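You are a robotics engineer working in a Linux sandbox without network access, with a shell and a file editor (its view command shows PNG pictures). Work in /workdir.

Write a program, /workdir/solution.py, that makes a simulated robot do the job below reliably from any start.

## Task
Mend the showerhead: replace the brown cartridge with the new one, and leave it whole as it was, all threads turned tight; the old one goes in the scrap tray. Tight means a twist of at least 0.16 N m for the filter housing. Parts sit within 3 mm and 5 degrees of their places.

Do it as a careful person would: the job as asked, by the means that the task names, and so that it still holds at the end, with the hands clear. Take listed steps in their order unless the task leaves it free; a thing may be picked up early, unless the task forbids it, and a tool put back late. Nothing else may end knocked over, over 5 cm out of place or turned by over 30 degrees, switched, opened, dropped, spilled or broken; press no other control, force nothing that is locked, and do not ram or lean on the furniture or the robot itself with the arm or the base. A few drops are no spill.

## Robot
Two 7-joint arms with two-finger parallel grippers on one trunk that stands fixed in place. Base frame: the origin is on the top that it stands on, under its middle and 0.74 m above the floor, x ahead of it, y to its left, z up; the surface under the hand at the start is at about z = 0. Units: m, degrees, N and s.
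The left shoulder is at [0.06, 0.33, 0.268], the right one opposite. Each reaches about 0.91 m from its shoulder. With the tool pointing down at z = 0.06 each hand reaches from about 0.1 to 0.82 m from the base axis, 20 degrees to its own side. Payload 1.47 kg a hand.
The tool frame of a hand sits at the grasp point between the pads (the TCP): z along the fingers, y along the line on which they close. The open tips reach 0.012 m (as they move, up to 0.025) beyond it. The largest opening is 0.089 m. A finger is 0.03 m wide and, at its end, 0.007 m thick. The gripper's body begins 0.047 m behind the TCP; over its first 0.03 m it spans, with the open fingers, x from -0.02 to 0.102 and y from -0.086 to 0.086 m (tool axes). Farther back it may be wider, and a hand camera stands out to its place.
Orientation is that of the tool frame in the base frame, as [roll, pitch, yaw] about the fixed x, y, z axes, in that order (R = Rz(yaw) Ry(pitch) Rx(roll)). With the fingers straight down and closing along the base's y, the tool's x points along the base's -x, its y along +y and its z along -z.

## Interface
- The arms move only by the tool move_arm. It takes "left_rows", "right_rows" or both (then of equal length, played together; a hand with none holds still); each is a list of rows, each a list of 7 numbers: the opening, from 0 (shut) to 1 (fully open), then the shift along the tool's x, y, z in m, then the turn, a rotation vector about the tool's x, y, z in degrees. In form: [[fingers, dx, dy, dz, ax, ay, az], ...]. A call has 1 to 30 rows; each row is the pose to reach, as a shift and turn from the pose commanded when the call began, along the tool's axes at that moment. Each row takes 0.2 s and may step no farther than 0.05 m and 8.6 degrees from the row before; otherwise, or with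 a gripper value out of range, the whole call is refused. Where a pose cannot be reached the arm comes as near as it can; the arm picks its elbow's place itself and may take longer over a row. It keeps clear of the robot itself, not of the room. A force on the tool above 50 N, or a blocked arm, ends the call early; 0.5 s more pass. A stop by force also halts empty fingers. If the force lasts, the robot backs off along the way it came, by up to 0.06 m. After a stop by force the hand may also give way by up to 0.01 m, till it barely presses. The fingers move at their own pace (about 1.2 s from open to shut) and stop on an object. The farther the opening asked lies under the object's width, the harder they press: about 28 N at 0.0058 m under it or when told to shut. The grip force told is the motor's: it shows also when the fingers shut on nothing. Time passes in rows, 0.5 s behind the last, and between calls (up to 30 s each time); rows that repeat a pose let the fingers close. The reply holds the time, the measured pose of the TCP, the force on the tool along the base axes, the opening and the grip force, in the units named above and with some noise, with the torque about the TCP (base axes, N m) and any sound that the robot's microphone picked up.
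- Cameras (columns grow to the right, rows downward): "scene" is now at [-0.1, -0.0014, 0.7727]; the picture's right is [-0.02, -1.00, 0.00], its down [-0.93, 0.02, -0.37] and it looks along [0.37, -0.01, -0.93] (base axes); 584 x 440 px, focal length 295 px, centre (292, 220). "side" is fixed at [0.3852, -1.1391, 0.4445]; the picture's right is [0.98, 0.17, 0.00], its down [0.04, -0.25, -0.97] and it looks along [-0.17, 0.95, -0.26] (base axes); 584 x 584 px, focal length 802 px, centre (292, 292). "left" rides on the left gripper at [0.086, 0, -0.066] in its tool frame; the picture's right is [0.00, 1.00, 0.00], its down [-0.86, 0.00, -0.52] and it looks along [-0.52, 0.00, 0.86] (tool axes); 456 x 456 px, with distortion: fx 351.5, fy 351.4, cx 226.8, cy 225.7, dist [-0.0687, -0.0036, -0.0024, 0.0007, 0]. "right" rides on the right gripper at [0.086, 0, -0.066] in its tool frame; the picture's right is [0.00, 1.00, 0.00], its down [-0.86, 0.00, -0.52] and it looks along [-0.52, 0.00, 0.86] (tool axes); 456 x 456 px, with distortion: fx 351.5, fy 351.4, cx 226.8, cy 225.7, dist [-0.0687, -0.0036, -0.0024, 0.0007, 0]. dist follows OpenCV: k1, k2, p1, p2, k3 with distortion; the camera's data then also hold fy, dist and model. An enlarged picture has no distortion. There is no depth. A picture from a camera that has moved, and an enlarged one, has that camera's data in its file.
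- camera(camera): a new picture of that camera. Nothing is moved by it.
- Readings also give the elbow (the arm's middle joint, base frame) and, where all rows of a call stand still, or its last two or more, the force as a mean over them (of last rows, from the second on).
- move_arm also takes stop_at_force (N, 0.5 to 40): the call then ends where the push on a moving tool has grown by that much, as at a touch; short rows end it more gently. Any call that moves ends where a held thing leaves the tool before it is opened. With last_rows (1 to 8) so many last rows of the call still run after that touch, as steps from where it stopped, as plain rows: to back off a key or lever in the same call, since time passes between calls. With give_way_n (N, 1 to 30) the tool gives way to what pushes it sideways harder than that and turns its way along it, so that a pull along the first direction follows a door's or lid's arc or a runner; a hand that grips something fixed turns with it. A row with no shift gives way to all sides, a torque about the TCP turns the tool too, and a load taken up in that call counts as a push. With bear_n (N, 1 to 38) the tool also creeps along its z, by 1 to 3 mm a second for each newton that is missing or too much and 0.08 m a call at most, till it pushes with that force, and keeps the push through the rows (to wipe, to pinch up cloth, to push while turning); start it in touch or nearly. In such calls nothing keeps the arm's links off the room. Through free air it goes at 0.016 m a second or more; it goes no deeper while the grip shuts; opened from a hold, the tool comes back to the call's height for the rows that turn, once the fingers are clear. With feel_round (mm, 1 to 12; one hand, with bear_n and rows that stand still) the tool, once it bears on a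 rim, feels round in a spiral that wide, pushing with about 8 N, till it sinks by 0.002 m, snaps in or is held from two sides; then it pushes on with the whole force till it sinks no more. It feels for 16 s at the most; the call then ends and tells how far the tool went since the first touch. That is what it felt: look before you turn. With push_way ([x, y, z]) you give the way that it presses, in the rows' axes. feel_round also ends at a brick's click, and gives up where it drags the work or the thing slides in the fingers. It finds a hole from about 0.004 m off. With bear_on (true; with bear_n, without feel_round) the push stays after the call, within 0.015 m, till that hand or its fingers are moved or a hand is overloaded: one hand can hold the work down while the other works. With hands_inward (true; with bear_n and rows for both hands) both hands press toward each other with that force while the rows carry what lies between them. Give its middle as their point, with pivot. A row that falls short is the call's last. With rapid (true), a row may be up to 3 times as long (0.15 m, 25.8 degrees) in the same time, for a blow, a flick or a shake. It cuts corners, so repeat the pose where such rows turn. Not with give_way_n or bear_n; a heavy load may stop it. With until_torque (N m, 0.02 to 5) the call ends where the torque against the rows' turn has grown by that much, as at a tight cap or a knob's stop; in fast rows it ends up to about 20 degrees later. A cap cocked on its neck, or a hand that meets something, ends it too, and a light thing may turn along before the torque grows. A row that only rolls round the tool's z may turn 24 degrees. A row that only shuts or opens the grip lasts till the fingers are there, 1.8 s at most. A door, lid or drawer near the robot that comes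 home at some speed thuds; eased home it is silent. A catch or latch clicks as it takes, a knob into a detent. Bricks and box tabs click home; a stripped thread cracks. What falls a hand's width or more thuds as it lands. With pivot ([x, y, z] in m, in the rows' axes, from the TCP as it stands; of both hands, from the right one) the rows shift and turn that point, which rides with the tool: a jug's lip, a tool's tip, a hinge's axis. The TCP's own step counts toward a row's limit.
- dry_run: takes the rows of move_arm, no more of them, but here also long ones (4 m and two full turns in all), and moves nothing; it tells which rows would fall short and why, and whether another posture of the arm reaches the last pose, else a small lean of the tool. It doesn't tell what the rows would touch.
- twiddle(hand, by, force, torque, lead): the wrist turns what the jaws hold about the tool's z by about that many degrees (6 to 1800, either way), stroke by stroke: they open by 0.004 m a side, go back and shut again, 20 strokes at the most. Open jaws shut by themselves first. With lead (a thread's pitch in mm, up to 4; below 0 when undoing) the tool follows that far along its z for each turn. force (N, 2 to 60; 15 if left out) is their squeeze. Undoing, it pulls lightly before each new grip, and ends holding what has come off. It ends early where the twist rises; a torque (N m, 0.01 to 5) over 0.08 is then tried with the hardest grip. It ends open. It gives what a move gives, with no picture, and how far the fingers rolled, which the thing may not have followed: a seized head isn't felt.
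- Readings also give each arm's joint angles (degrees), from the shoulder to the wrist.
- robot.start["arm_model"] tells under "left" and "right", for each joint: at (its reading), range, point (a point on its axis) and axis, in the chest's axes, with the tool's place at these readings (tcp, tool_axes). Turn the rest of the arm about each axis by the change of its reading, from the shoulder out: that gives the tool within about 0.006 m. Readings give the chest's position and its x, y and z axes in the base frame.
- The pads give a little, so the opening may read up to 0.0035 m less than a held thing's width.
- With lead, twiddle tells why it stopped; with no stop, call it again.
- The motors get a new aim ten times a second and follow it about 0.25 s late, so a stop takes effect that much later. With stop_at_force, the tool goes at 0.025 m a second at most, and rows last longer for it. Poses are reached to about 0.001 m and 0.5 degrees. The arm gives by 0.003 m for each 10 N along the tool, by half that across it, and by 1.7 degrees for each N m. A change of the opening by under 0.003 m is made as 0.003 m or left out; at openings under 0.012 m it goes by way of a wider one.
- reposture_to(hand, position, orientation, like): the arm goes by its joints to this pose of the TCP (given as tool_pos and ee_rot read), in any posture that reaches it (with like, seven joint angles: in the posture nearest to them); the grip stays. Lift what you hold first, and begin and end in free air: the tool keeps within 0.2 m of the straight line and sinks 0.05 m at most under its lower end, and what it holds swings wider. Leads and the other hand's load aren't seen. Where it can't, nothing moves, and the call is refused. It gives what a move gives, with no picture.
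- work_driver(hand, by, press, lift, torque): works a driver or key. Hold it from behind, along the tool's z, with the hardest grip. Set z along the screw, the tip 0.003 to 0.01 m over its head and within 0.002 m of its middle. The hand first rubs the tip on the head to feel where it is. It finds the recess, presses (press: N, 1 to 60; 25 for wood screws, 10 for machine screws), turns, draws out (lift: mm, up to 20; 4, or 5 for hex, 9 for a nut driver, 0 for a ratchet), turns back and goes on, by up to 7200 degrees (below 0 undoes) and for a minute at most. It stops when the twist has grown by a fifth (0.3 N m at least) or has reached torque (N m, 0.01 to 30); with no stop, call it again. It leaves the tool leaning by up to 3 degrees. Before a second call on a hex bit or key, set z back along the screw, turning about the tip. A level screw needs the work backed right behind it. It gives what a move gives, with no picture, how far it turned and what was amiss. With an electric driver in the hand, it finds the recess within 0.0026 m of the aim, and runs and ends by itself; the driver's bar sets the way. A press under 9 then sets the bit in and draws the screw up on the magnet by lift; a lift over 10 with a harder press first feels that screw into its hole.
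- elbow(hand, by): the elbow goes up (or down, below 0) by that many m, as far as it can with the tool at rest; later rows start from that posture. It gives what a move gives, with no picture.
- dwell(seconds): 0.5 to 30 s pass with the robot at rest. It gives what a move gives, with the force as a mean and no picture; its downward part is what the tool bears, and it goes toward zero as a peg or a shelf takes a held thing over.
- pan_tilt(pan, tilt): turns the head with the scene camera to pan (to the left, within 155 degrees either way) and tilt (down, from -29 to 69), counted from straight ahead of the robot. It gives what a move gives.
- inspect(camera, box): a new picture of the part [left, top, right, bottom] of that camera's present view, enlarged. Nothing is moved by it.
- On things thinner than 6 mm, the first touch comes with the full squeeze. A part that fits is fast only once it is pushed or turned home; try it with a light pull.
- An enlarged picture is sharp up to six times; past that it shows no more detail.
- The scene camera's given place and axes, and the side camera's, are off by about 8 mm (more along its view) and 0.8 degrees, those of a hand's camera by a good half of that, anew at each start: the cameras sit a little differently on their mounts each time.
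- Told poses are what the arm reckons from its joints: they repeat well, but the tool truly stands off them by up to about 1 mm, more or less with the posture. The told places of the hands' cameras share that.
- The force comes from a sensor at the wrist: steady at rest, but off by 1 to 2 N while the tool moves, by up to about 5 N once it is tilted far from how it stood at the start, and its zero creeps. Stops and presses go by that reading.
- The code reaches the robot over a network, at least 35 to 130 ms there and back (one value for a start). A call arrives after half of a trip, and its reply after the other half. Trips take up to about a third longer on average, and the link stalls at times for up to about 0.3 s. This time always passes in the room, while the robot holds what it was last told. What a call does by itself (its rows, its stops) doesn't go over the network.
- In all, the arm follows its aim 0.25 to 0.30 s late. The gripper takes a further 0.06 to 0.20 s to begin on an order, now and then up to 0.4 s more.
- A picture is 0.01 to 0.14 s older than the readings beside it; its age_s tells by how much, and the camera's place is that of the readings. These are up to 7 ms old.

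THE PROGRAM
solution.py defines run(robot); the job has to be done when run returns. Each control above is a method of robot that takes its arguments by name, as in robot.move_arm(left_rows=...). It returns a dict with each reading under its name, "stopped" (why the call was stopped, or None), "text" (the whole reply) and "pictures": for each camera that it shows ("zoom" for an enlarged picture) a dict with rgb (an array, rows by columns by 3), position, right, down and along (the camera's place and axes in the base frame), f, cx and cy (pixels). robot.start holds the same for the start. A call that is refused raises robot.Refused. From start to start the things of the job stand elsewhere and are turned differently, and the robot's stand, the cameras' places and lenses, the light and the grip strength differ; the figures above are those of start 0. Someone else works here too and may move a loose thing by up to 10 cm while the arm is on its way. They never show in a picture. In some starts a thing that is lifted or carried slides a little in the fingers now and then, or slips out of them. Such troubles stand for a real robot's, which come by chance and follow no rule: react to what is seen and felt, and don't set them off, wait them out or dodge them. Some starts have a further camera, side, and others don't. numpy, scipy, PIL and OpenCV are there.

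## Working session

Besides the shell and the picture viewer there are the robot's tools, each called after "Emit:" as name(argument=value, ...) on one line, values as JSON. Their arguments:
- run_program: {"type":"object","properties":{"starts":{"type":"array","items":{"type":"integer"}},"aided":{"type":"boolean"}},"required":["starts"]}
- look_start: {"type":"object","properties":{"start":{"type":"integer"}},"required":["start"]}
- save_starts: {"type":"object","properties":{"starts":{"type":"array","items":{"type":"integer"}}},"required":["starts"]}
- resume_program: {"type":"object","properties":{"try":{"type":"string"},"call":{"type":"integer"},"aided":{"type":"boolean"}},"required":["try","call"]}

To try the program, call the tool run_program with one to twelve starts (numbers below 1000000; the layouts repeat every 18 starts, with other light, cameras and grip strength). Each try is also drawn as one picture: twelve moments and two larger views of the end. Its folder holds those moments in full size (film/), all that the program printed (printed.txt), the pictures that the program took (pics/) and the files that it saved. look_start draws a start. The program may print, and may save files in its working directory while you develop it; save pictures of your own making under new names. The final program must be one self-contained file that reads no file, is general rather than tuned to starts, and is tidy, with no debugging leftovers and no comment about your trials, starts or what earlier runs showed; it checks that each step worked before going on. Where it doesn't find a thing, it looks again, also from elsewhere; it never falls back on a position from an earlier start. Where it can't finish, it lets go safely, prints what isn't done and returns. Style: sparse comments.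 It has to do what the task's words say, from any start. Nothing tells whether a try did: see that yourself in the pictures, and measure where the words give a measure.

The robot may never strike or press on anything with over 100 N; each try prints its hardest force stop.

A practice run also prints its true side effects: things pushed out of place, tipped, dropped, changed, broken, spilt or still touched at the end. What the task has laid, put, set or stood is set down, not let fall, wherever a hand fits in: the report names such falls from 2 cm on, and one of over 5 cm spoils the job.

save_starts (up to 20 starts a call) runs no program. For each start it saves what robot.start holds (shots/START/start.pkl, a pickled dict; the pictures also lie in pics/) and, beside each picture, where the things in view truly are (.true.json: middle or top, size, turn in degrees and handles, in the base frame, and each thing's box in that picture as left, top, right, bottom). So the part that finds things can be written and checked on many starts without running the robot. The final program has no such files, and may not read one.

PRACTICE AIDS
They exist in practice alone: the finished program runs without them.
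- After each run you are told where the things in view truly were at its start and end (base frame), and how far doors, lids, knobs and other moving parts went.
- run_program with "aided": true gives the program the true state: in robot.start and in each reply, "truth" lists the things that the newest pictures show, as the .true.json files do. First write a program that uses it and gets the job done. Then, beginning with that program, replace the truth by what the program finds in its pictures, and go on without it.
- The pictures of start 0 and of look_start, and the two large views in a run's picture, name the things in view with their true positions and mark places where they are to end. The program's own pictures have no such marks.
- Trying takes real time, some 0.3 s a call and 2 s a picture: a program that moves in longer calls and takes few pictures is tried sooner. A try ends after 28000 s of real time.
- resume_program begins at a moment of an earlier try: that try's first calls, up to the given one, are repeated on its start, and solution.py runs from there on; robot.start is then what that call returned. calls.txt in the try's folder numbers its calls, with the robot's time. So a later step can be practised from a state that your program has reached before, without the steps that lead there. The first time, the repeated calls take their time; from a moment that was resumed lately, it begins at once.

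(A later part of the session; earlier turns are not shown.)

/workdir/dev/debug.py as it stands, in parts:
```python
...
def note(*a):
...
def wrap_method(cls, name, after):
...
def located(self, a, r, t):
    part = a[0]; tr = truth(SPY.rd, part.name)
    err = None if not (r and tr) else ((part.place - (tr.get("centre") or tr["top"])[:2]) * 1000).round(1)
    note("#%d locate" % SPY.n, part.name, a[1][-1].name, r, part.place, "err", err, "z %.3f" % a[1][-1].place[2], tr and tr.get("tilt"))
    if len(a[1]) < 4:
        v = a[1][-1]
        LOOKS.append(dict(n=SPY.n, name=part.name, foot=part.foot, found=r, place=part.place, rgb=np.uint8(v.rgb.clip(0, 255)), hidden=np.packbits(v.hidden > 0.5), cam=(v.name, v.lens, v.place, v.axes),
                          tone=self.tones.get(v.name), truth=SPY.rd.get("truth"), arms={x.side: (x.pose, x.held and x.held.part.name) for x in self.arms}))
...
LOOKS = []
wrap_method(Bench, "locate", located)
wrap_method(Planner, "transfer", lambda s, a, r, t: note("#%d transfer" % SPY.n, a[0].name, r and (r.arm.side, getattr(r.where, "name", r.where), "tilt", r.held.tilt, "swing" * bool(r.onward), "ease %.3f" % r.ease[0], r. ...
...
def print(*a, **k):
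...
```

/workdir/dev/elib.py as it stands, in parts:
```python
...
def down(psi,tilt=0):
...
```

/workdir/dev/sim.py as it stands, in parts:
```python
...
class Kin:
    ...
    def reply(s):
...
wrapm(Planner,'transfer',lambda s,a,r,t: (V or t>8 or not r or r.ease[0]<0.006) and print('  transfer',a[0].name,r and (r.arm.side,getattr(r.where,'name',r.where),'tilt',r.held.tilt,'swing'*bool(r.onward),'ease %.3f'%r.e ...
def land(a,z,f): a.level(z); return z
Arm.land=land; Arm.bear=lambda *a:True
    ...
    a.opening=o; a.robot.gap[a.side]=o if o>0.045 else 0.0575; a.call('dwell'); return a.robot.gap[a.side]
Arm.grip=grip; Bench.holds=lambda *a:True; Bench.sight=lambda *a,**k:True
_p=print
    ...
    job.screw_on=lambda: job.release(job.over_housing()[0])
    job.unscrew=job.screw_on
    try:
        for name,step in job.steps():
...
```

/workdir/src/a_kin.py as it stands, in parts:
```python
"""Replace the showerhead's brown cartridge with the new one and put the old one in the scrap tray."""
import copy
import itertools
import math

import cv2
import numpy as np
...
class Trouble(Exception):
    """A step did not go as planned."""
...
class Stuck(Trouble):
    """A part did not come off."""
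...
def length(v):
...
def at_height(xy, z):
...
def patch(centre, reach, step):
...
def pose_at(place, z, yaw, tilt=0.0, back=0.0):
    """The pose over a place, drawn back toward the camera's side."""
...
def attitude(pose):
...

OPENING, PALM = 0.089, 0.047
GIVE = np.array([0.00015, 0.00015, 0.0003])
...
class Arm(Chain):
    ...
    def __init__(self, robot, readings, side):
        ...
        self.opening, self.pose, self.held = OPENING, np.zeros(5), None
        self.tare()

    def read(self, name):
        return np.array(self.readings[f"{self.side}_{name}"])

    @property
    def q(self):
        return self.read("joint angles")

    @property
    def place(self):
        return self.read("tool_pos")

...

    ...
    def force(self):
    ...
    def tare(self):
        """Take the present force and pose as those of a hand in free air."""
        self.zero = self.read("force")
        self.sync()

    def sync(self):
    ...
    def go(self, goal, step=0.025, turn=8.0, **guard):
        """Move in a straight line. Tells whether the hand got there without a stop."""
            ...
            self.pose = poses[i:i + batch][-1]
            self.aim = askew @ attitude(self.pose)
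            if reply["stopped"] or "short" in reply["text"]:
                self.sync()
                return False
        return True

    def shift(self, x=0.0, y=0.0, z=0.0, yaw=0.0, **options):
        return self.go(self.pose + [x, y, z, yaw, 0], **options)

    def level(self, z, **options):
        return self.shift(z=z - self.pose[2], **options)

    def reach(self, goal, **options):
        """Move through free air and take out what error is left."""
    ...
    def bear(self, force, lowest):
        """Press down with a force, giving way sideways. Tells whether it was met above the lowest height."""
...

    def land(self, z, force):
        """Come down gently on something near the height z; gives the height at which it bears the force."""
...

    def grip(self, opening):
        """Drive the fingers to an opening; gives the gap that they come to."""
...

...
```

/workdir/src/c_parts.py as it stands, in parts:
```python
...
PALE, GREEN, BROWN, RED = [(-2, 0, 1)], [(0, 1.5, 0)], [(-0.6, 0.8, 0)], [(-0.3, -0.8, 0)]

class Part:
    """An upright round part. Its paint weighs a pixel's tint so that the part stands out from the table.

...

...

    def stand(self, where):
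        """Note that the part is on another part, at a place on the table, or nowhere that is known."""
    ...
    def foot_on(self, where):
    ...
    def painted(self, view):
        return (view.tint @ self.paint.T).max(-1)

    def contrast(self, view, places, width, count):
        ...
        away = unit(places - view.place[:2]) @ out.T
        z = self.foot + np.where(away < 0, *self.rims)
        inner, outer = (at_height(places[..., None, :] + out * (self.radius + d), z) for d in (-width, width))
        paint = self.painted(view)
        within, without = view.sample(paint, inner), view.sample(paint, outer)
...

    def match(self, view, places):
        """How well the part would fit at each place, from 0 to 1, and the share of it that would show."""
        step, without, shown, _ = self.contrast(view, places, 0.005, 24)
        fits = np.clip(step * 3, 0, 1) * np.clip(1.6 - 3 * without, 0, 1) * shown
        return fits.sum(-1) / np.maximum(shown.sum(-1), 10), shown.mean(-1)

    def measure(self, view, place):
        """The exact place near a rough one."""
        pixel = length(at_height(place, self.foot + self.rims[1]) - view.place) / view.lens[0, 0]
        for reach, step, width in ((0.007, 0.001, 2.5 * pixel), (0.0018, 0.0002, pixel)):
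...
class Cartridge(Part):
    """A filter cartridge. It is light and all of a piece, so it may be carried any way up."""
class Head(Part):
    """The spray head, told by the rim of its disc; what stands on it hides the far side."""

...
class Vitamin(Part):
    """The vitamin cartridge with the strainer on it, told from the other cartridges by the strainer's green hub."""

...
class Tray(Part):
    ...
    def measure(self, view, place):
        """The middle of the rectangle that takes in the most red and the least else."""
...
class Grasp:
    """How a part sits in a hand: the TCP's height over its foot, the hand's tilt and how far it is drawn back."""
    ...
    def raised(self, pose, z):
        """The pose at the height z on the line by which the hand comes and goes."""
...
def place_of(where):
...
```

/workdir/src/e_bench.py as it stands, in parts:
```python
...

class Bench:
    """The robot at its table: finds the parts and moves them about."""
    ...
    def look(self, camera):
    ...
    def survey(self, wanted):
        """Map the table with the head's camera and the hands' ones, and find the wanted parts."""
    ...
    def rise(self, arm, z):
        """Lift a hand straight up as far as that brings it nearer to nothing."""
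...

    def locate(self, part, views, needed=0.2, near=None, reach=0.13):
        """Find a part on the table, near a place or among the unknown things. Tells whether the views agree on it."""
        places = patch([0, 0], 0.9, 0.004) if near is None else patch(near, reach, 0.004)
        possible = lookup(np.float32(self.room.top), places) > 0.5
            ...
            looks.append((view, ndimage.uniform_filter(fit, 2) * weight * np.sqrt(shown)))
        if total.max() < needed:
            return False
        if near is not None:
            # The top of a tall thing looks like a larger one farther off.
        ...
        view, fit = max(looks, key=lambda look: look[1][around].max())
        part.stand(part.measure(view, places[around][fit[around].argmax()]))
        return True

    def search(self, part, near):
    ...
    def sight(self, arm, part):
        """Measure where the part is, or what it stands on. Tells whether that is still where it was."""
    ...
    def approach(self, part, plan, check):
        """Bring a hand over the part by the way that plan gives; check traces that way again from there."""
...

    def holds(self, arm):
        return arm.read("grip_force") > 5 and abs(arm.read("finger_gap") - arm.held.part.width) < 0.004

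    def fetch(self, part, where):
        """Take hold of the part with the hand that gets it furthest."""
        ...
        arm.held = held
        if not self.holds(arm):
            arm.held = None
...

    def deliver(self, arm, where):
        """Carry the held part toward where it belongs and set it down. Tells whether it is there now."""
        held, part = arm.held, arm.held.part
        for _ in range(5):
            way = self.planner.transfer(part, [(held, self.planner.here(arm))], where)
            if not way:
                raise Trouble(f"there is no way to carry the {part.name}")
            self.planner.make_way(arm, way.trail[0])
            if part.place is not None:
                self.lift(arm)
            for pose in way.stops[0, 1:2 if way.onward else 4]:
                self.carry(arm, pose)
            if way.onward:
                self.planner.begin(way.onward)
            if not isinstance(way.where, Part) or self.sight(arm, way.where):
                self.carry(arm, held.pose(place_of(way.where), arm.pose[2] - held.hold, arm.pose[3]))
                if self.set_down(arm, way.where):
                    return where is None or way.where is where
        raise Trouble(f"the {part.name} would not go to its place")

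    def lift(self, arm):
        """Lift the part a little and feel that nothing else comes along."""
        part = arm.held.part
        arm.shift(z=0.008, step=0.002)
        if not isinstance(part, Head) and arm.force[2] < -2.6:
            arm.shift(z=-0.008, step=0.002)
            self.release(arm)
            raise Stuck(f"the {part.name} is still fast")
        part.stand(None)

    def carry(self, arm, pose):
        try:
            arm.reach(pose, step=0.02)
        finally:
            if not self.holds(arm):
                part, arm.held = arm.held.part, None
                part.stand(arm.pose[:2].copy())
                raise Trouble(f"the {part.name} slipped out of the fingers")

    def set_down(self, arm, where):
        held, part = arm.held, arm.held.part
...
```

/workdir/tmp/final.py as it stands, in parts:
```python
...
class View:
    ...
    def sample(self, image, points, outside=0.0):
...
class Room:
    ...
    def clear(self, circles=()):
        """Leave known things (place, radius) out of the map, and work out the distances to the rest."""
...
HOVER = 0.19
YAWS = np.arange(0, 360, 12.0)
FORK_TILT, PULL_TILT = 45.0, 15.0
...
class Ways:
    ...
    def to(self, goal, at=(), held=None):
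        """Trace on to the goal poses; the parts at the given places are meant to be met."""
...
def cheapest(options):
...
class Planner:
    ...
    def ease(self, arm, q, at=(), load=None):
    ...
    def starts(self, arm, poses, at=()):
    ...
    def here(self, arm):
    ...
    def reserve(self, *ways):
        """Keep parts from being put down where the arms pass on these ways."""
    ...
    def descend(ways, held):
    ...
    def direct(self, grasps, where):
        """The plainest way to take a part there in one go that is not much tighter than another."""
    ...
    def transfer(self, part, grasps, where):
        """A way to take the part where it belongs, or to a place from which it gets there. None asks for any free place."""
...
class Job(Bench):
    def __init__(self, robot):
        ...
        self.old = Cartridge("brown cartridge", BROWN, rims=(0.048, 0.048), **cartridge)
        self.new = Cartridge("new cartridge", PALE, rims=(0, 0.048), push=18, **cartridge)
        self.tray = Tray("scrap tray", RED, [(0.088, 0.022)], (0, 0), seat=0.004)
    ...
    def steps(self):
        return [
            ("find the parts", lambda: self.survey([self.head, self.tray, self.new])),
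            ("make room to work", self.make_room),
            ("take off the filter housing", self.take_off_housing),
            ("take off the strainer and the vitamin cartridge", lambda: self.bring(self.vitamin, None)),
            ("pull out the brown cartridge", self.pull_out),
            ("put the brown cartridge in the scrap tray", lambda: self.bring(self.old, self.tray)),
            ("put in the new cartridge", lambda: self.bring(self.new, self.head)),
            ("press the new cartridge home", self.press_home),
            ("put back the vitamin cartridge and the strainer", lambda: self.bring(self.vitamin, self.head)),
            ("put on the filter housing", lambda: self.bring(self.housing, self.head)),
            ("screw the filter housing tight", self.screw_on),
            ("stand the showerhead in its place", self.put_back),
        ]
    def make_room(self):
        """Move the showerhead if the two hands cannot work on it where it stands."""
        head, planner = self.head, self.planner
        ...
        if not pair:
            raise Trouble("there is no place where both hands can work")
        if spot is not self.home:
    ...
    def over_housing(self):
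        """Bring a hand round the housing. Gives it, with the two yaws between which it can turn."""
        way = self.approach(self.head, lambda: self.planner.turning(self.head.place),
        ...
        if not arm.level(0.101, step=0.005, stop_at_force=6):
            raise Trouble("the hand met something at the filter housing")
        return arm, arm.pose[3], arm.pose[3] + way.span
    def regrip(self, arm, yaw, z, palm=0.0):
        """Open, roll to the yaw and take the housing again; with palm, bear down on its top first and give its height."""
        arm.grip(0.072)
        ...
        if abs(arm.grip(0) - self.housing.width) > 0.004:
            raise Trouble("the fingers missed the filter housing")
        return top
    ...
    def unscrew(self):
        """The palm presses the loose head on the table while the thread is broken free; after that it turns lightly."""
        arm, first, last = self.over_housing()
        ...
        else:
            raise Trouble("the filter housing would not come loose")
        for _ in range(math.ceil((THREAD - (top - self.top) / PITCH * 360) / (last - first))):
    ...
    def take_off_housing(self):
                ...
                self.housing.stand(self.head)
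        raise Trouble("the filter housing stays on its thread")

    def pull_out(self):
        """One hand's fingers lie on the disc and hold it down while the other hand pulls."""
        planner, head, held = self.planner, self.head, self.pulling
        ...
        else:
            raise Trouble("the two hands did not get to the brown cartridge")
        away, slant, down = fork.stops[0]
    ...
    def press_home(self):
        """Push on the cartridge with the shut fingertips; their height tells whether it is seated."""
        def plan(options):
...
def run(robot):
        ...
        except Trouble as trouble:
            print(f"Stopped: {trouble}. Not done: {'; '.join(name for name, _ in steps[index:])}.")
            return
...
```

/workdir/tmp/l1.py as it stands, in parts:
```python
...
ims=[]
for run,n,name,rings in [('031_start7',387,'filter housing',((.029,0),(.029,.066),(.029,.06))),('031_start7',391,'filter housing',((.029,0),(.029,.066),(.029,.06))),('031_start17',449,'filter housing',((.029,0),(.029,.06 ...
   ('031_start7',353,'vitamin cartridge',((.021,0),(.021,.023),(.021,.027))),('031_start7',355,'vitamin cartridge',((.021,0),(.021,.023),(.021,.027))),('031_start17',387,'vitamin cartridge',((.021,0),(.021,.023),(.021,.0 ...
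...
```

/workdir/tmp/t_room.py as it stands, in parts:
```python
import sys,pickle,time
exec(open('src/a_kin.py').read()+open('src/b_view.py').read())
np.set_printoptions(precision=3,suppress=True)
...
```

View /workdir/tmp/v.png

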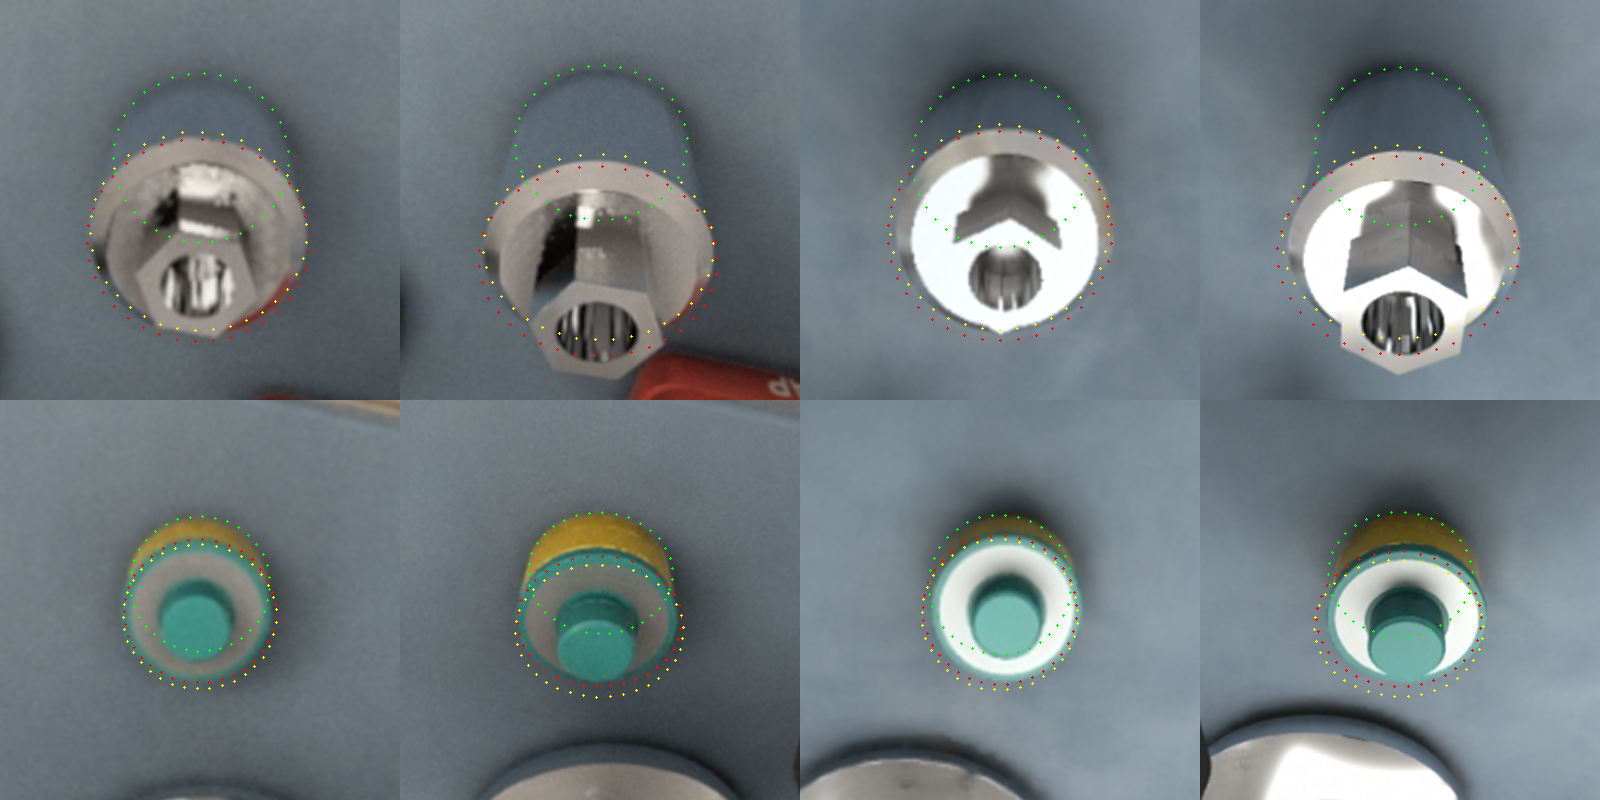

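```bash
cd /workdir && python - <<'EOF'
s=open('src/c_parts.py').read()
a=s.index('class Part:'); b=s.index('    def stand(self, where):')
s=s[:a]+'''@dataclass(eq=False)
class Part:
    """An upright round part."""

    name: str
    tiers: list             # its steps as (radius, top)
    paint: list             # weights on a pixel's tint that make it stand out from the table
    outline: tuple = ()     # the radius that shows, and its height on the near and on the far side
    hold: float = 0.0       # the TCP's height over its foot
    width: float = 0.0
    squeeze: float = 0.0    # the opening to ask for
    seat: float = 0.0       # its foot's height in the showerhead
    proud: float = 0.0      # how much higher it stands when just put on
    leeway: float = 0.003   # landing higher than that, it is on a rim
    push: float = 3.0

    def __post_init__(self):
        self.radius, self.height = self.tiers[0][0], self.tiers[-1][1]
        self.stand(None)

'''+s[b:]
s=s.replace("(view.tint @ self.paint.T)","(view.tint @ np.float32(self.paint).T)")
s=s.replace('''        z = self.foot + np.where(away < 0, *self.rims)
        inner, outer = (at_height(places[..., None, :] + out * (self.radius + d), z) for d in (-width, width))
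''','''        z = self.foot + np.where(away < 0, *self.outline[1:])
        inner, outer = (at_height(places[..., None, :] + out * (self.outline[0] + d), z) for d in (-width, width))
''').replace("self.foot + self.rims[1]","self.foot + self.outline[2]")
s=s.replace('''    def match(self, view, places):
        fit, shown = super().match(view, places)
        hub = view.sample(view.tint[..., 1], at_height(places, self.foot + self.height))
        return fit * np.clip(hub * 8, 0, 1), shown
''','''    def hub(self, view, places):
        return np.clip(8 * view.sample(view.tint[..., 1], at_height(places, self.foot + self.height)), 0, 1)

    def match(self, view, places):
        fit, shown = super().match(view, places)
        return fit * self.hub(view, places), shown
''')
open('src/c_parts.py','w').write(s)

s=open('src/a_kin.py').read()
s=s.replace("import math\n","import math\nfrom dataclasses import dataclass\n")
a=s.index('    def land(self'); b=s.index('    def grip(self')
s=s[:a]+'''    def land(self, z, force, depth=0.006):
        """Come down gently on something near the height z; gives the height at which it bears the force, or -1."""
        if self.level(min(z + 0.014, self.pose[2]), step=0.005, stop_at_force=5):
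            self.level(z - depth + 0.002, step=0.0015, stop_at_force=3)
        return self.place[2] if self.bear(force, z - depth) else -1.0

'''+s[b:]
open('src/a_kin.py','w').write(s)

s=open('src/e_bench.py').read()
s=s.replace('''class Bench:''','''NUDGES = 0.0025 * np.array([(0, 0), (1, 0), (-1, 0), (2, 0), (-2, 0), (0, 1), (0, -1)])


class Bench:''')
a=s.index('    def locate(self'); 
s=s[:a]+'''    def find(self, part, views, needed=0.2, near=None, reach=0.13):
        """The part's place, near a given one or among the unknown things, if the views agree on it."""
'''+s[s.index('        places = patch([0, 0], 0.9, 0.004)'):]
s=s.replace('''        if total.max() < needed:
            return False
''','''        if total.max() < needed:
            return None
''')
s=s.replace('''        part.stand(part.measure(view, places[around][fit[around].argmax()]))
        return True
''','''        return part.measure(view, places[around][fit[around].argmax()])

    def locate(self, part, *arguments, **options):
        place = self.find(part, *arguments, **options)
        if place is not None:
            part.stand(place)
        return place is not None
''')
a=s.index('    def deliver(self'); 
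s=s[:a]+'''    def deliver(self, arm, where):
        """Carry the held part toward where it belongs and set it down. Tells whether it is there now."""
        held, part, goal = arm.held, arm.held.part, where
        for _ in range(5):
            way = self.planner.transfer(part, [(held, self.planner.here(arm))], goal)
            if not way:
                raise Trouble(f"there is no way to carry the {part.name}")
            self.planner.make_way(arm, way.trail[0])
            if part.place is not None:
                self.lift(arm)
            for pose in way.stops[0, 1:2 if way.onward else 4]:
                arm.reach(pose, step=0.02)
            if way.onward:
                self.planner.begin(way.onward)
            if isinstance(way.where, Part) and not self.sight(arm, way.where):
                continue
            over = held.pose(place_of(way.where), arm.pose[2] - held.hold, arm.pose[3])
            arm.reach(over)
            if self.seat(arm, way.where) if isinstance(way.where, Head) else self.set_down(arm, way.where):
                return where is None or way.where is where
            arm.level(over[2], step=0.005)
            # It may have slid in the fingers; standing it on the table allows a fresh grasp.
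            goal = None
        raise Trouble(f"the {part.name} would not go to its place")

    def lift(self, arm):
        """Lift the part a little and feel that nothing else comes along."""
        part = arm.held.part
        arm.shift(z=0.008, step=0.002)
        if not isinstance(part, Head) and arm.force[2] < -2.6:
            arm.shift(z=-0.008, step=0.002)
            self.release(arm)
            raise Stuck(f"the {part.name} is still fast")
        part.stand(None)

    def seat(self, arm, head):
        """Lower the held part onto the head, feeling round if it lands on a rim. Tells whether it went in."""
        part, over = arm.held.part, arm.pose.copy()
        z = part.seat + part.proud + arm.held.hold
        for nudge in NUDGES @ attitude(over)[:2, :2].T:
            arm.shift(*over[:2] + nudge - arm.pose[:2])
            landed = arm.land(z, part.push)
            if landed < 0:
                break
            if landed < z + part.leeway:
                arm.bear(1.5, 0)
                part.stand(head)
                self.release(arm)
                return True
            arm.level(landed + 0.004, step=0.002)
        return False

    def set_down(self, arm, where):
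        """Stand the held part on the table or in the tray, and see that it is there."""
        held, part = arm.held, arm.held.part
        z = part.foot_on(where) + held.hold
        if not 0 < arm.land(z, 3, np.clip(held.hold - 0.025, 0.006, 0.025)) < z + 0.02:
            return False
        arm.bear(1.5, 0)
        part.stand(where if isinstance(where, Tray) else held.place(arm.pose))
        self.release(arm)
        if not part.base:
            self.sight(arm, part)
        elif self.find(part, [self.look(arm.side)], near=where.place, reach=0.05) is None:
            raise Trouble(f"the {part.name} does not show in the {where.name}")
        return True

    def release(self, arm):
        arm.held = None
        arm.grip(OPENING)
        arm.level(max(HOVER, arm.pose[2]), step=0.015)
        arm.tare()

    def recover(self):
        """After a mishap: note what has slipped out of the fingers, and take the empty hands up."""
        for arm in self.arms:
            if arm.held and not self.holds(arm):
                part, arm.held = arm.held.part, None
                print(f"The {part.name} slipped out of the fingers.")
                if part.place is None:
                    part.stand(arm.place[:2])
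            if not arm.held:
                self.release(arm)

    def persist(self, action, *arguments, tries=4):
        """Do something, and begin it anew after a mishap."""
        for left in range(tries - 1, -1, -1):
            try:
                return action(*arguments)
            except Trouble as trouble:
                if not left or isinstance(trouble, Stuck):
                    raise
                print(f"Trying again: {trouble}.")
                self.recover()

    def bring(self, part, where):
        """Take a part onto another, to a place, or with None to any free place."""
        def move():
            return self.deliver(next((arm for arm in self.arms if arm.held), None) or self.fetch(part, where), where)

        if not any(self.persist(move) for _ in range(5)):
            raise Trouble(f"the {part.name} would not go to its place")
'''
a=s.index('    def holds(self, arm):'); b=s.index('    def fetch(self')
s=s[:a]+s[b:]
s=s.replace("if not self.holds(arm):","if not arm.holds:").replace("not self.holds(arm)","not arm.holds")
open('src/e_bench.py','w').write(s)

s=open('src/a_kin.py').read()
s=s.replace('''    @property
    def body(self):''','''    @property
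    def holds(self):
        return self.read("grip_force") > 5 and abs(self.read("finger_gap") - self.held.part.width) < 0.004

    @property
    def body(self):''')
s=s.replace('''            self.aim = askew @ attitude(self.pose)
            if reply["stopped"] or "short" in reply["text"]:
                self.sync()
                return False
        return True
''','''            self.aim = askew @ attitude(self.pose)
            stopped = reply["stopped"] or "short" in reply["text"]
            if stopped:
                self.sync()
            self.check_load()
            if stopped:
                return False
        return True

    def check_load(self):
        if self.held and not self.holds:
            raise Trouble(f"the {self.held.part.name} slipped out of the fingers")
''')
s=s.replace('''        self.tare()
        if reply["stopped"]:''','''        self.tare()
        self.check_load()
        if reply["stopped"]:''')
open('src/a_kin.py','w').write(s)
s=open('src/e_bench.py').read()
s=s.replace('''                print(f"The {part.name} slipped out of the fingers.")\n''','')
open('src/e_bench.py','w').write(s)
EOF
cat > src/f_job.py <<'EOF'


# ---------------------------------------------------------------- the job

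PITCH, THREAD, TIGHT = 0.003, 1150, 0.26


class Job(Bench):
    def __init__(self, robot):
        cartridge = dict(tiers=[(0.021, 0.054)], hold=0.056, width=0.041, seat=0.024)
        self.head = Head("spray head", [(0.055, 0.02), (0.029, 0.056)], PALE, (0.055, 0.01, 0.01), hold=0.099, width=0.0575)
        self.housing = Part("filter housing", [(0.029, 0.087)], PALE, (0.0278, 0.0635, 0.062), hold=0.055, width=0.0575,
                            seat=0.044, proud=0.0095, leeway=0.004)
        self.vitamin = Vitamin("vitamin cartridge", [(0.021, 0.034)], GREEN + PALE, (0.0205, 0, 0.02), hold=0.0265,
                               width=0.041, squeeze=0.038, seat=0.072, leeway=0.002)
        self.old = Cartridge("brown cartridge", paint=BROWN, outline=(0.021, 0.048, 0.048), **cartridge)
        self.new = Cartridge("new cartridge", paint=PALE, outline=(0.021, 0, 0.048), leeway=0.02, push=18, **cartridge)
        self.tray = Tray("scrap tray", [(0.088, 0.022)], RED, seat=0.004)
        for part in (self.housing, self.vitamin, self.old):
            part.stand(self.head)
        super().__init__(robot, [self.head, self.housing, self.vitamin, self.old, self.new, self.tray])
        self.pulling = Grasp(self.old, 0.0605, PULL_TILT, 0.006)
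        self.home = self.bench = self.top = None

    def steps(self):
        return [
            ("find the parts", lambda: self.survey([self.head, self.tray, self.new])),
            ("take off the filter housing", self.take_off_housing),
            ("take off the strainer and the vitamin cartridge", lambda: self.bring(self.vitamin, None)),
            ("pull out the brown cartridge", lambda: self.persist(self.pull_out)),
            ("put the brown cartridge in the scrap tray", lambda: self.bring(self.old, self.tray)),
            ("put in the new cartridge", lambda: self.bring(self.new, self.head)),
            ("press the new cartridge home", lambda: self.persist(self.press_home)),
            ("put back the vitamin cartridge and the strainer", self.put_on_vitamin),
            ("put on the filter housing", lambda: self.bring(self.housing, self.head)),
            ("screw the filter housing tight", lambda: self.persist(self.screw_on)),
            ("stand the showerhead in its place", self.put_back),
        ]

    def make_room(self):
        """Move the showerhead if the two hands cannot work on it where it stands."""
        head, planner = self.head, self.planner
        if self.bench is not None and length(head.place - self.bench) < 0.015:
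            return
        found, best = head.place, (0, None, None)
        grasps = planner.grasps(head)
        planner.reserve(cheapest(ways for _, ways in planner.grasps(self.new)))
        spots = planner.spots(head, lambda places: 2 * length(places - found), *([arm] for arm in self.arms))
        for tried, spot in enumerate(itertools.chain([found], itertools.islice(spots, 40))):
            if best[0] > 0.015 - 0.0005 * tried:
                break
            head.stand(spot)
            pair = planner.pincer(self.pulling)
            turn = pair and planner.turning(spot)
            head.stand(found)
            worth = min(pair[0].ease[0], turn.ease[0], turn.span / 6000) + 0.008 * (tried == 0) if turn else 0
            if tried and worth > best[0]:
                move = planner.direct(grasps, spot)
                worth = min(worth, move.ease[0] + 0.004) if move else 0
            if worth > best[0]:
                best = worth, spot, pair
        _, self.bench, pair = best
        if not pair:
            raise Trouble("there is no place where both hands can work")
        planner.reserve(*pair)
        if self.bench is not found:
            self.home = found if self.home is None else self.home
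            self.bring(head, self.bench)
        planner.reserve(*pair, planner.transfer(self.new, planner.grasps(self.new), head))

    def put_back(self):
        if self.home is not None and length(self.head.place - self.home) > 0.025:
            self.bring(self.head, self.home)

    def over_housing(self):
        """Bring a hand round the housing. Gives it, with the two yaws between which it can turn."""
        head, planner = self.head, self.planner
        way = self.approach(head, lambda: planner.turning(head.place), lambda _, here: planner.stroke([here], head.place))
        arm = way.arm
        self.close_in(arm, head, lambda: pose_at(head.place, 0.16, arm.pose[3]))
        arm.grip(0.074)
        if not arm.level(0.101, step=0.005, stop_at_force=6):
            raise Trouble("the hand met something at the filter housing")
        return arm, arm.pose[3], arm.pose[3] + way.span

    def regrip(self, arm, yaw, palm=0.0):
        """Open, roll to the yaw and take the housing again; with palm, bear down on its top first and give its height."""
        arm.grip(0.072)
        arm.go(pose_at(self.head.place, 0.101, arm.pose[3]))
        arm.shift(yaw=yaw - arm.pose[3], turn=20)
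        arm.tare()
        top = arm.land(0.084, palm) + PALM if palm else None
        if abs(arm.grip(0) - self.housing.width) > 0.004 or palm and top < 0:
            raise Trouble("the fingers missed the filter housing")
        return top

    def unscrew(self):
        """The palm presses the loose head on the table while the thread is broken free; after that it turns lightly."""
        self.make_room()
        arm, first, last = self.over_housing()
        self.regrip(arm, min(first + 90, last))
        for press in (20, 28, 35, 35):
            top = self.regrip(arm, first, press)
            self.top = self.top or top
            arm.shift(yaw=min(last - first, 50), turn=4)
            loose = abs(arm.twist) < 0.17
            arm.bear(2, 0)
            if loose:
                break
        else:
            raise Trouble("the filter housing would not come loose")
        for _ in range(math.ceil((THREAD - (top - self.top) / PITCH * 360) / (last - first))):
            self.regrip(arm, first)
            arm.shift(yaw=last - first, turn=15)
        self.release(arm)
        self.housing.foot = self.housing.seat + self.housing.proud

    def take_off_housing(self):
        for _ in range(3):
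            self.persist(self.unscrew)
            with suppress(Stuck):
                return self.bring(self.housing, None)
        raise Trouble("the filter housing stays on its thread")

    def pincer(self):
        """Bring one hand over the brown cartridge and the other to face it. Gives the first, and the way of the second."""
        planner, head = self.planner, self.head
        pair = planner.pincer(self.pulling)
        if not pair:
            self.bench, head.hold, head.width = None, self.old.seat + self.old.hold, self.old.width
            try:
                self.make_room()
            finally:
                head.hold, head.width = self.housing.seat + self.housing.hold, self.housing.width
            raise Trouble("the two hands could not get at the brown cartridge")
        fork, pull = pair
        for arm in self.arms:
            arm.grip(OPENING)
        planner.begin(pull)
        if not self.sight(pull.arm, head):
            raise Trouble("the spray head has moved")
        planner.begin(fork, together=True)
        if length(pull.arm.pose[:3] - pull.stops[0, 0, :3]) < 0.02:
            if not self.sight(pull.arm, head):
                raise Trouble("the spray head has moved")
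            fork = planner.fork(planner.here(fork.arm), head.place)
            if fork and planner.descend(planner.here(pull.arm), self.pulling):
                return pull.arm, fork
        planner.shunned += [way.trail[0, 0] for way in pair]
        raise Trouble("the two hands did not get to the brown cartridge")

    def pull_out(self):
        """One hand's fingers lie on the disc and hold it down while the other hand pulls."""
        if self.old.base is not self.head:
            return
        puller, fork = self.persist(self.pincer, tries=6)
        holder, (away, slant, down) = fork.arm, fork.stops[0]
        grasp = self.pulling.pose(self.head.place, self.old.seat, puller.pose[3])
        holder.grip(0.07)
        puller.grip(0.06)
        holder.reach(slant)
        try:
            if not holder.go(down + [0, 0, 0.008, 0, 0], step=0.005, stop_at_force=6) or holder.land(down[2], 7, 0.008) < 0:
                raise Trouble("the fingers did not come to lie on the disc")
            puller.reach(grasp + [0, 0, 0.03, 0, 0])
            self.take(puller, self.pulling, grasp)
            puller.shift(z=0.01, step=0.002)
            if not puller.shift(z=0.04, step=0.004) or puller.force[2] < -2.6:
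                raise Trouble("the brown cartridge did not come out")
            self.old.stand(None)
            puller.reach(grasp + [0, 0, 0.08, 0, 0])
        finally:
            if self.old.base:
                self.release(puller)
            holder.level(max(down[2] + 0.008, holder.pose[2]))
            holder.go(slant)
            holder.go(away)
        self.planner.reserve()

    def press_home(self):
        """Push on the cartridge with the shut fingertips; their height tells whether it is seated."""
        head, planner, seated = self.head, self.planner, self.new.seat + self.new.height + TIPS

        def plan(options):
            return cheapest(ways.to(pose_at(head.place, seated, ways.yaw), [head.place]) for ways in options)

        arm = self.approach(head, lambda: plan(planner.starts(arm, pose_at(head.place, HOVER, YAWS)) for arm in self.arms),
                            lambda _, here: plan([here])).arm
        arm.grip(0)
        arm.reach(pose_at(head.place, 0.15, arm.pose[3]))
        home = any(abs(arm.land(seated, force) - seated) < 0.002 for force in (16, 28, 38))
        arm.shift(z=0.025)
        self.release(arm)
        if not home:
            raise Trouble("the new cartridge is not seated")

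    def put_on_vitamin(self):
        self.bring(self.vitamin, self.head)
        arm = min(self.arms, key=lambda arm: length(arm.place[:2] - self.head.place))
        if self.vitamin.hub(self.look(arm.side), self.head.place) < 0.5:
            raise Trouble("the strainer does not show on top")

    def screw_on(self):
        """Run the housing down lightly, then tighten it with the palm pressing the head on the table."""
        arm, first, last = self.over_housing()
        for _ in range(math.ceil((THREAD + 500) / (last - first))):
            self.regrip(arm, last)
            arm.bear(7, 0.09)
            if not arm.shift(z=-PITCH * (last - first) / 360, yaw=first - last, until_torque=0.1):
                break
        for _ in range(4):
            top = self.regrip(arm, last, 18)
            while abs(arm.twist) < TIGHT and arm.pose[3] > max(first, last - 60):
                arm.shift(yaw=-1.5)
            tight = abs(arm.twist) >= TIGHT
            arm.bear(2, 0)
            if tight:
                break
        self.release(arm)
        if not tight or top > self.top + 0.002:
            raise Trouble("the filter housing is not screwed home")

    def leave(self):
        """Stand whatever is still held on the table, and take the hands clear."""
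        self.recover()
        for arm in self.arms:
            if arm.held:
                with suppress(Trouble):
                    self.deliver(arm, None)
            if arm.held:
                with suppress(Trouble):
                    arm.land(arm.held.hold, 3, 0.02)
                self.release(arm)
            if self.planner:
                self.rise(arm, 0.28)


def run(robot):
    job = Job(robot)
    steps = job.steps()
    for index, (_, step) in enumerate(steps):
        try:
            step()
        except Trouble as trouble:
            print(f"Stopped: {trouble}. Not done: {'; '.join(name for name, _ in steps[index:])}.")
            break
    with suppress(Trouble):
        job.leave()
EOF
python - <<'EOF'
s=open('/workdir/src/e_bench.py').read()
a=s.index('    def fetch(self'); b=s.index('    def deliver(self')
s=s[:a]+'''    def close_in(self, arm, part, pose):
        """Go to the pose that goes with the part's place, measure the part from there and follow it."""
        arm.reach(pose())
        if not self.sight(arm, part):
            raise Trouble(f"the {(part.base or part).name} has moved")
        arm.reach(pose())

    @staticmethod
    def take(arm, held, grasp):
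        if not arm.go(grasp, step=0.005, stop_at_force=7):
            raise Trouble(f"the hand met something at the {held.part.name}")
        arm.grip(held.part.squeeze)
        arm.held = held
        if not arm.holds:
            arm.held = None
            raise Trouble(f"the fingers missed the {held.part.name}")

    def fetch(self, part, where):
        """Take hold of the part with the hand that gets it furthest."""
        planner = self.planner
        way = self.approach(part, lambda: planner.transfer(part, planner.grasps(part), where),
                            lambda way, here: planner.descend(here, way.held) and way)
        arm, held = way.arm, way.held
        above = max(part.foot + max(part.height + 0.026, held.hold + 0.04), 0.13 * isinstance(part.base, Head))
        above += 0.02 * isinstance(part, Head)
        self.close_in(arm, part, lambda: held.raised(held.pose(part.place, part.foot, arm.pose[3]), above))
        self.take(arm, held, held.pose(part.place, part.foot, arm.pose[3]))
        return arm

'''+s[b:]
open('/workdir/src/e_bench.py','w').write(s)
s=open('/workdir/src/a_kin.py').read()
s=s.replace("from dataclasses","from contextlib import suppress\nfrom dataclasses")
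s=s.replace("OPENING, PALM = 0.089, 0.047","OPENING, PALM, TIPS = 0.089, 0.047, 0.0245")
s=s.replace('''    @property
    def holds(self):''','''    @property
    def twist(self):
        return self.read("ft_torque")[2] - self.rest

    @property
    def holds(self):''')
s=s.replace('''        self.zero = self.read("force")
''','''        self.zero, self.rest = self.read("force"), self.read("ft_torque")[2]
''')
open('/workdir/src/a_kin.py','w').write(s)

s=open('/workdir/dev/debug.py').read()
s=s.replace('''    err = None if not (r and tr) else ((part.place -''','''    err = None if r is None or not tr else ((r -''')
s=s.replace('a[1][-1].name, r, part.place, "err"','a[1][-1].name, r, "err"').replace("found=r, place=part.place","found=r is not None, place=part.place if r is None else r")
s=s.replace('wrap_method(Bench, "locate", located)','''wrap_method(Bench, "find", located)
wrap_method(Arm, "land", lambda s, a, r, t: note("#%d land" % SPY.n, s.side, s.held and s.held.part.name, "z %.4f" % a[0], "d %.1f" % (1000 * (r - a[0])), s.force.round(1)))
TW = []
def shifted(s, a, r, t):
    if abs(s.twist) > 0.06 and s.read("finger_gap") < 0.06: note("#%d   twist %.2f yaw %.1f" % (SPY.n, s.twist, s.pose[3]), s.force.round(1))
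wrap_method(Arm, "shift", shifted)
wrap_method(Job, "make_room", lambda s, a, r, t: note("#%d bench" % SPY.n, s.home, s.bench, "%.1fs" % t))''')
open('/workdir/dev/debug.py','w').write(s)
s=open('/workdir/dev/sim.py').read()
s=s.replace("def land(a,z,f):","def land(a,z,f,d=0):").replace("Bench.holds=lambda *a:True;","Arm.holds=True; Bench.look=lambda *a:None; Bench.find=lambda *a,**k:1; Vitamin.hub=lambda *a:1;")
s=s.replace("    job.unscrew=job.screw_on\n","    job.unscrew=lambda:(job.make_room(),print('  bench',job.home,job.bench),job.screw_on())\n")
open('/workdir/dev/sim.py','w').write(s)
EOF
dev/mk.sh; dev/simall.sh 11 4; cd dev; python relook.py '031*' 'filter housing' | cut -c1-200; python relook.py '031*' 'vitamin cartridge' | cut -c1-200
```

```text
1624 tmp/final.py
== layout 11
 bench None [ 0.161 -0.027]
 route left 6 1.7s [ 31. 60. 65. 71. -28. 117. 36.] [[ 80. -29. 58. 115. 29. 89. 36.]] 12
 done 31s
== layout 4
 bench [0.198 0.268] [0.22 0.13]
 done 41s
031_start17 #449 z0.26 2.3; #453 z0.18 2.4
031_start7 #387 z0.26 1.0; #391 z0.18 1.7
031_start17 #387 z0.26 1.1; #389 z0.14 2.1
031_start7 #353 z0.26 1.9; #355 z0.14 1.4
```

Emit:
run_program(starts=[17,11,4,0], aided=true)

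```text
start 17: the program ran to its end; ended at 937 s after 671 calls; force stops 0; side effects: none; picture: runs/032_start17/film.png
truly, at the start (base frame, m): spray head middle [0.079, 0.144, 0.028], turned -123.0 degrees; new cartridge middle [0.216, 0.087, 0.027], turned 152.0 degrees; filter housing middle [0.079, 0.144, 0.088], turned -123.0 degrees; scrap tray top [0.219, 0.329, 0.004], turned -38.0 degrees; leaflet middle [0.474, 0.186, 0.133], turned -89.0 degrees; pen pot middle [0.365, 0.53, 0.05], turned -97.0 degrees; scrap tray middle [0.219, 0.329, 0.011], turned -38.0 degrees
truly, at the end (base frame, m): spray head middle [0.081, 0.146, 0.028], turned -111.0 degrees; new cartridge middle [0.081, 0.147, 0.051], turned -178.0 degrees; vitamin cartridge middle [0.081, 0.147, 0.084], turned -135.0 degrees; strainer middle [0.081, 0.147, 0.098], turned -135.0 degrees; filter housing middle [0.081, 0.146, 0.088], turned 50.0 degrees; brown cartridge middle [0.218, 0.329, 0.031], turned -30.0 degrees; scrap tray top [0.219, 0.329, 0.004], turned -38.0 degrees; scrap tray middle [0.219, 0.329, 0.011], turned -38.0 degrees; leaflet middle [0.474, 0.186, 0.133], turned -89.0 degrees
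#236 Trying again: the two hands did not get to the brown cartridge.
#297 Trying again: the two hands did not get to the brown cartridge.

start 11: the program ran to its end; ended at 699 s after 499 calls; force stops 0; side effects: none; picture: runs/032_start11/film.png
truly, at the start (base frame, m): spray head middle [0.161, -0.027, 0.028], turned -90.0 degrees; new cartridge middle [0.182, -0.245, 0.027], turned -173.0 degrees; filter housing middle [0.161, -0.027, 0.088], turned -90.0 degrees; scrap tray top [0.227, 0.148, 0.004], turned -90.0 degrees; leaflet middle [0.473, -0.22, 0.133], turned -108.0 degrees; pen pot middle [0.365, 0.13, 0.05], turned -97.0 degrees; scrap tray middle [0.227, 0.148, 0.011], turned -90.0 degrees
truly, at the end (base frame, m): spray head middle [0.163, -0.029, 0.028], turned -74.0 degrees; new cartridge middle [0.162, -0.029, 0.051], turned 177.0 degrees; filter housing middle [0.163, -0.029, 0.088], turned 90.0 degrees; brown cartridge middle [0.228, 0.149, 0.031], turned -77.0 degrees; scrap tray top [0.227, 0.148, 0.004], turned -90.0 degrees; scrap tray middle [0.227, 0.148, 0.011], turned -90.0 degrees; pen pot middle [0.365, 0.13, 0.05], turned -97.0 degrees; leaflet middle [0.473, -0.22, 0.133], turned -108.0 degrees

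start 4: the program ran to its end; ended at 774 s after 566 calls; force stops 0; side effects: none; picture: runs/032_start4/film.png
truly, at the start (base frame, m): spray head middle [0.198, 0.268, 0.028], turned -129.0 degrees; new cartridge middle [0.098, 0.121, 0.027], turned -39.0 degrees; filter housing middle [0.198, 0.268, 0.088], turned -129.0 degrees; pen pot middle [0.365, 0.53, 0.05], turned -97.0 degrees; leaflet middle [0.438, 0.2, 0.133], turned -82.0 degrees; scrap tray middle [0.095, 0.516, 0.011], turned -79.0 degrees
truly, at the end (base frame, m): spray head middle [0.202, 0.27, 0.028], turned -128.0 degrees; new cartridge middle [0.203, 0.27, 0.051], turned -70.0 degrees; filter housing middle [0.202, 0.27, 0.088], turned 24.0 degrees; brown cartridge middle [0.095, 0.516, 0.031], turned -81.0 degrees; scrap tray top [0.095, 0.516, 0.004], turned -79.0 degrees; leaflet middle [0.438, 0.2, 0.133], turned -82.0 degrees; scrap tray middle [0.095, 0.516, 0.011], turned -79.0 degrees; pen pot middle [0.365, 0.53, 0.05], turned -97.0 degrees

start 0: the program ran to its end; ended at 808 s after 568 calls; force stops 0; side effects: none; picture: runs/032_start0/film.png
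truly, at the start (base frame, m): spray head middle [0.208, -0.071, 0.028], turned -42.0 degrees; new cartridge middle [0.134, -0.234, 0.027], turned -86.0 degrees; filter housing middle [0.208, -0.071, 0.088], turned -42.0 degrees; scrap tray top [0.171, 0.155, 0.004], turned -120.0 degrees; leaflet middle [0.475, -0.182, 0.133], turned -101.0 degrees; pen pot middle [0.365, 0.13, 0.05], turned -97.0 degrees
truly, at the end (base frame, m): spray head middle [0.208, -0.072, 0.028], turned -33.0 degrees; new cartridge middle [0.208, -0.073, 0.051], turned -112.0 degrees; filter housing middle [0.208, -0.072, 0.088], turned 137.0 degrees; brown cartridge middle [0.17, 0.157, 0.031], turned 158.0 degrees; scrap tray top [0.171, 0.155, 0.004], turned -120.0 degrees; leaflet middle [0.475, -0.182, 0.133], turned -101.0 degrees; pen pot middle [0.365, 0.13, 0.05], turned -97.0 degrees; scrap tray middle [0.171, 0.155, 0.011], turned -120.0 degrees; face tissues box middle [0.585, -0.73, 0.06], turned -81.0 degrees
#290 Trying again: the right arm could not make way.
```

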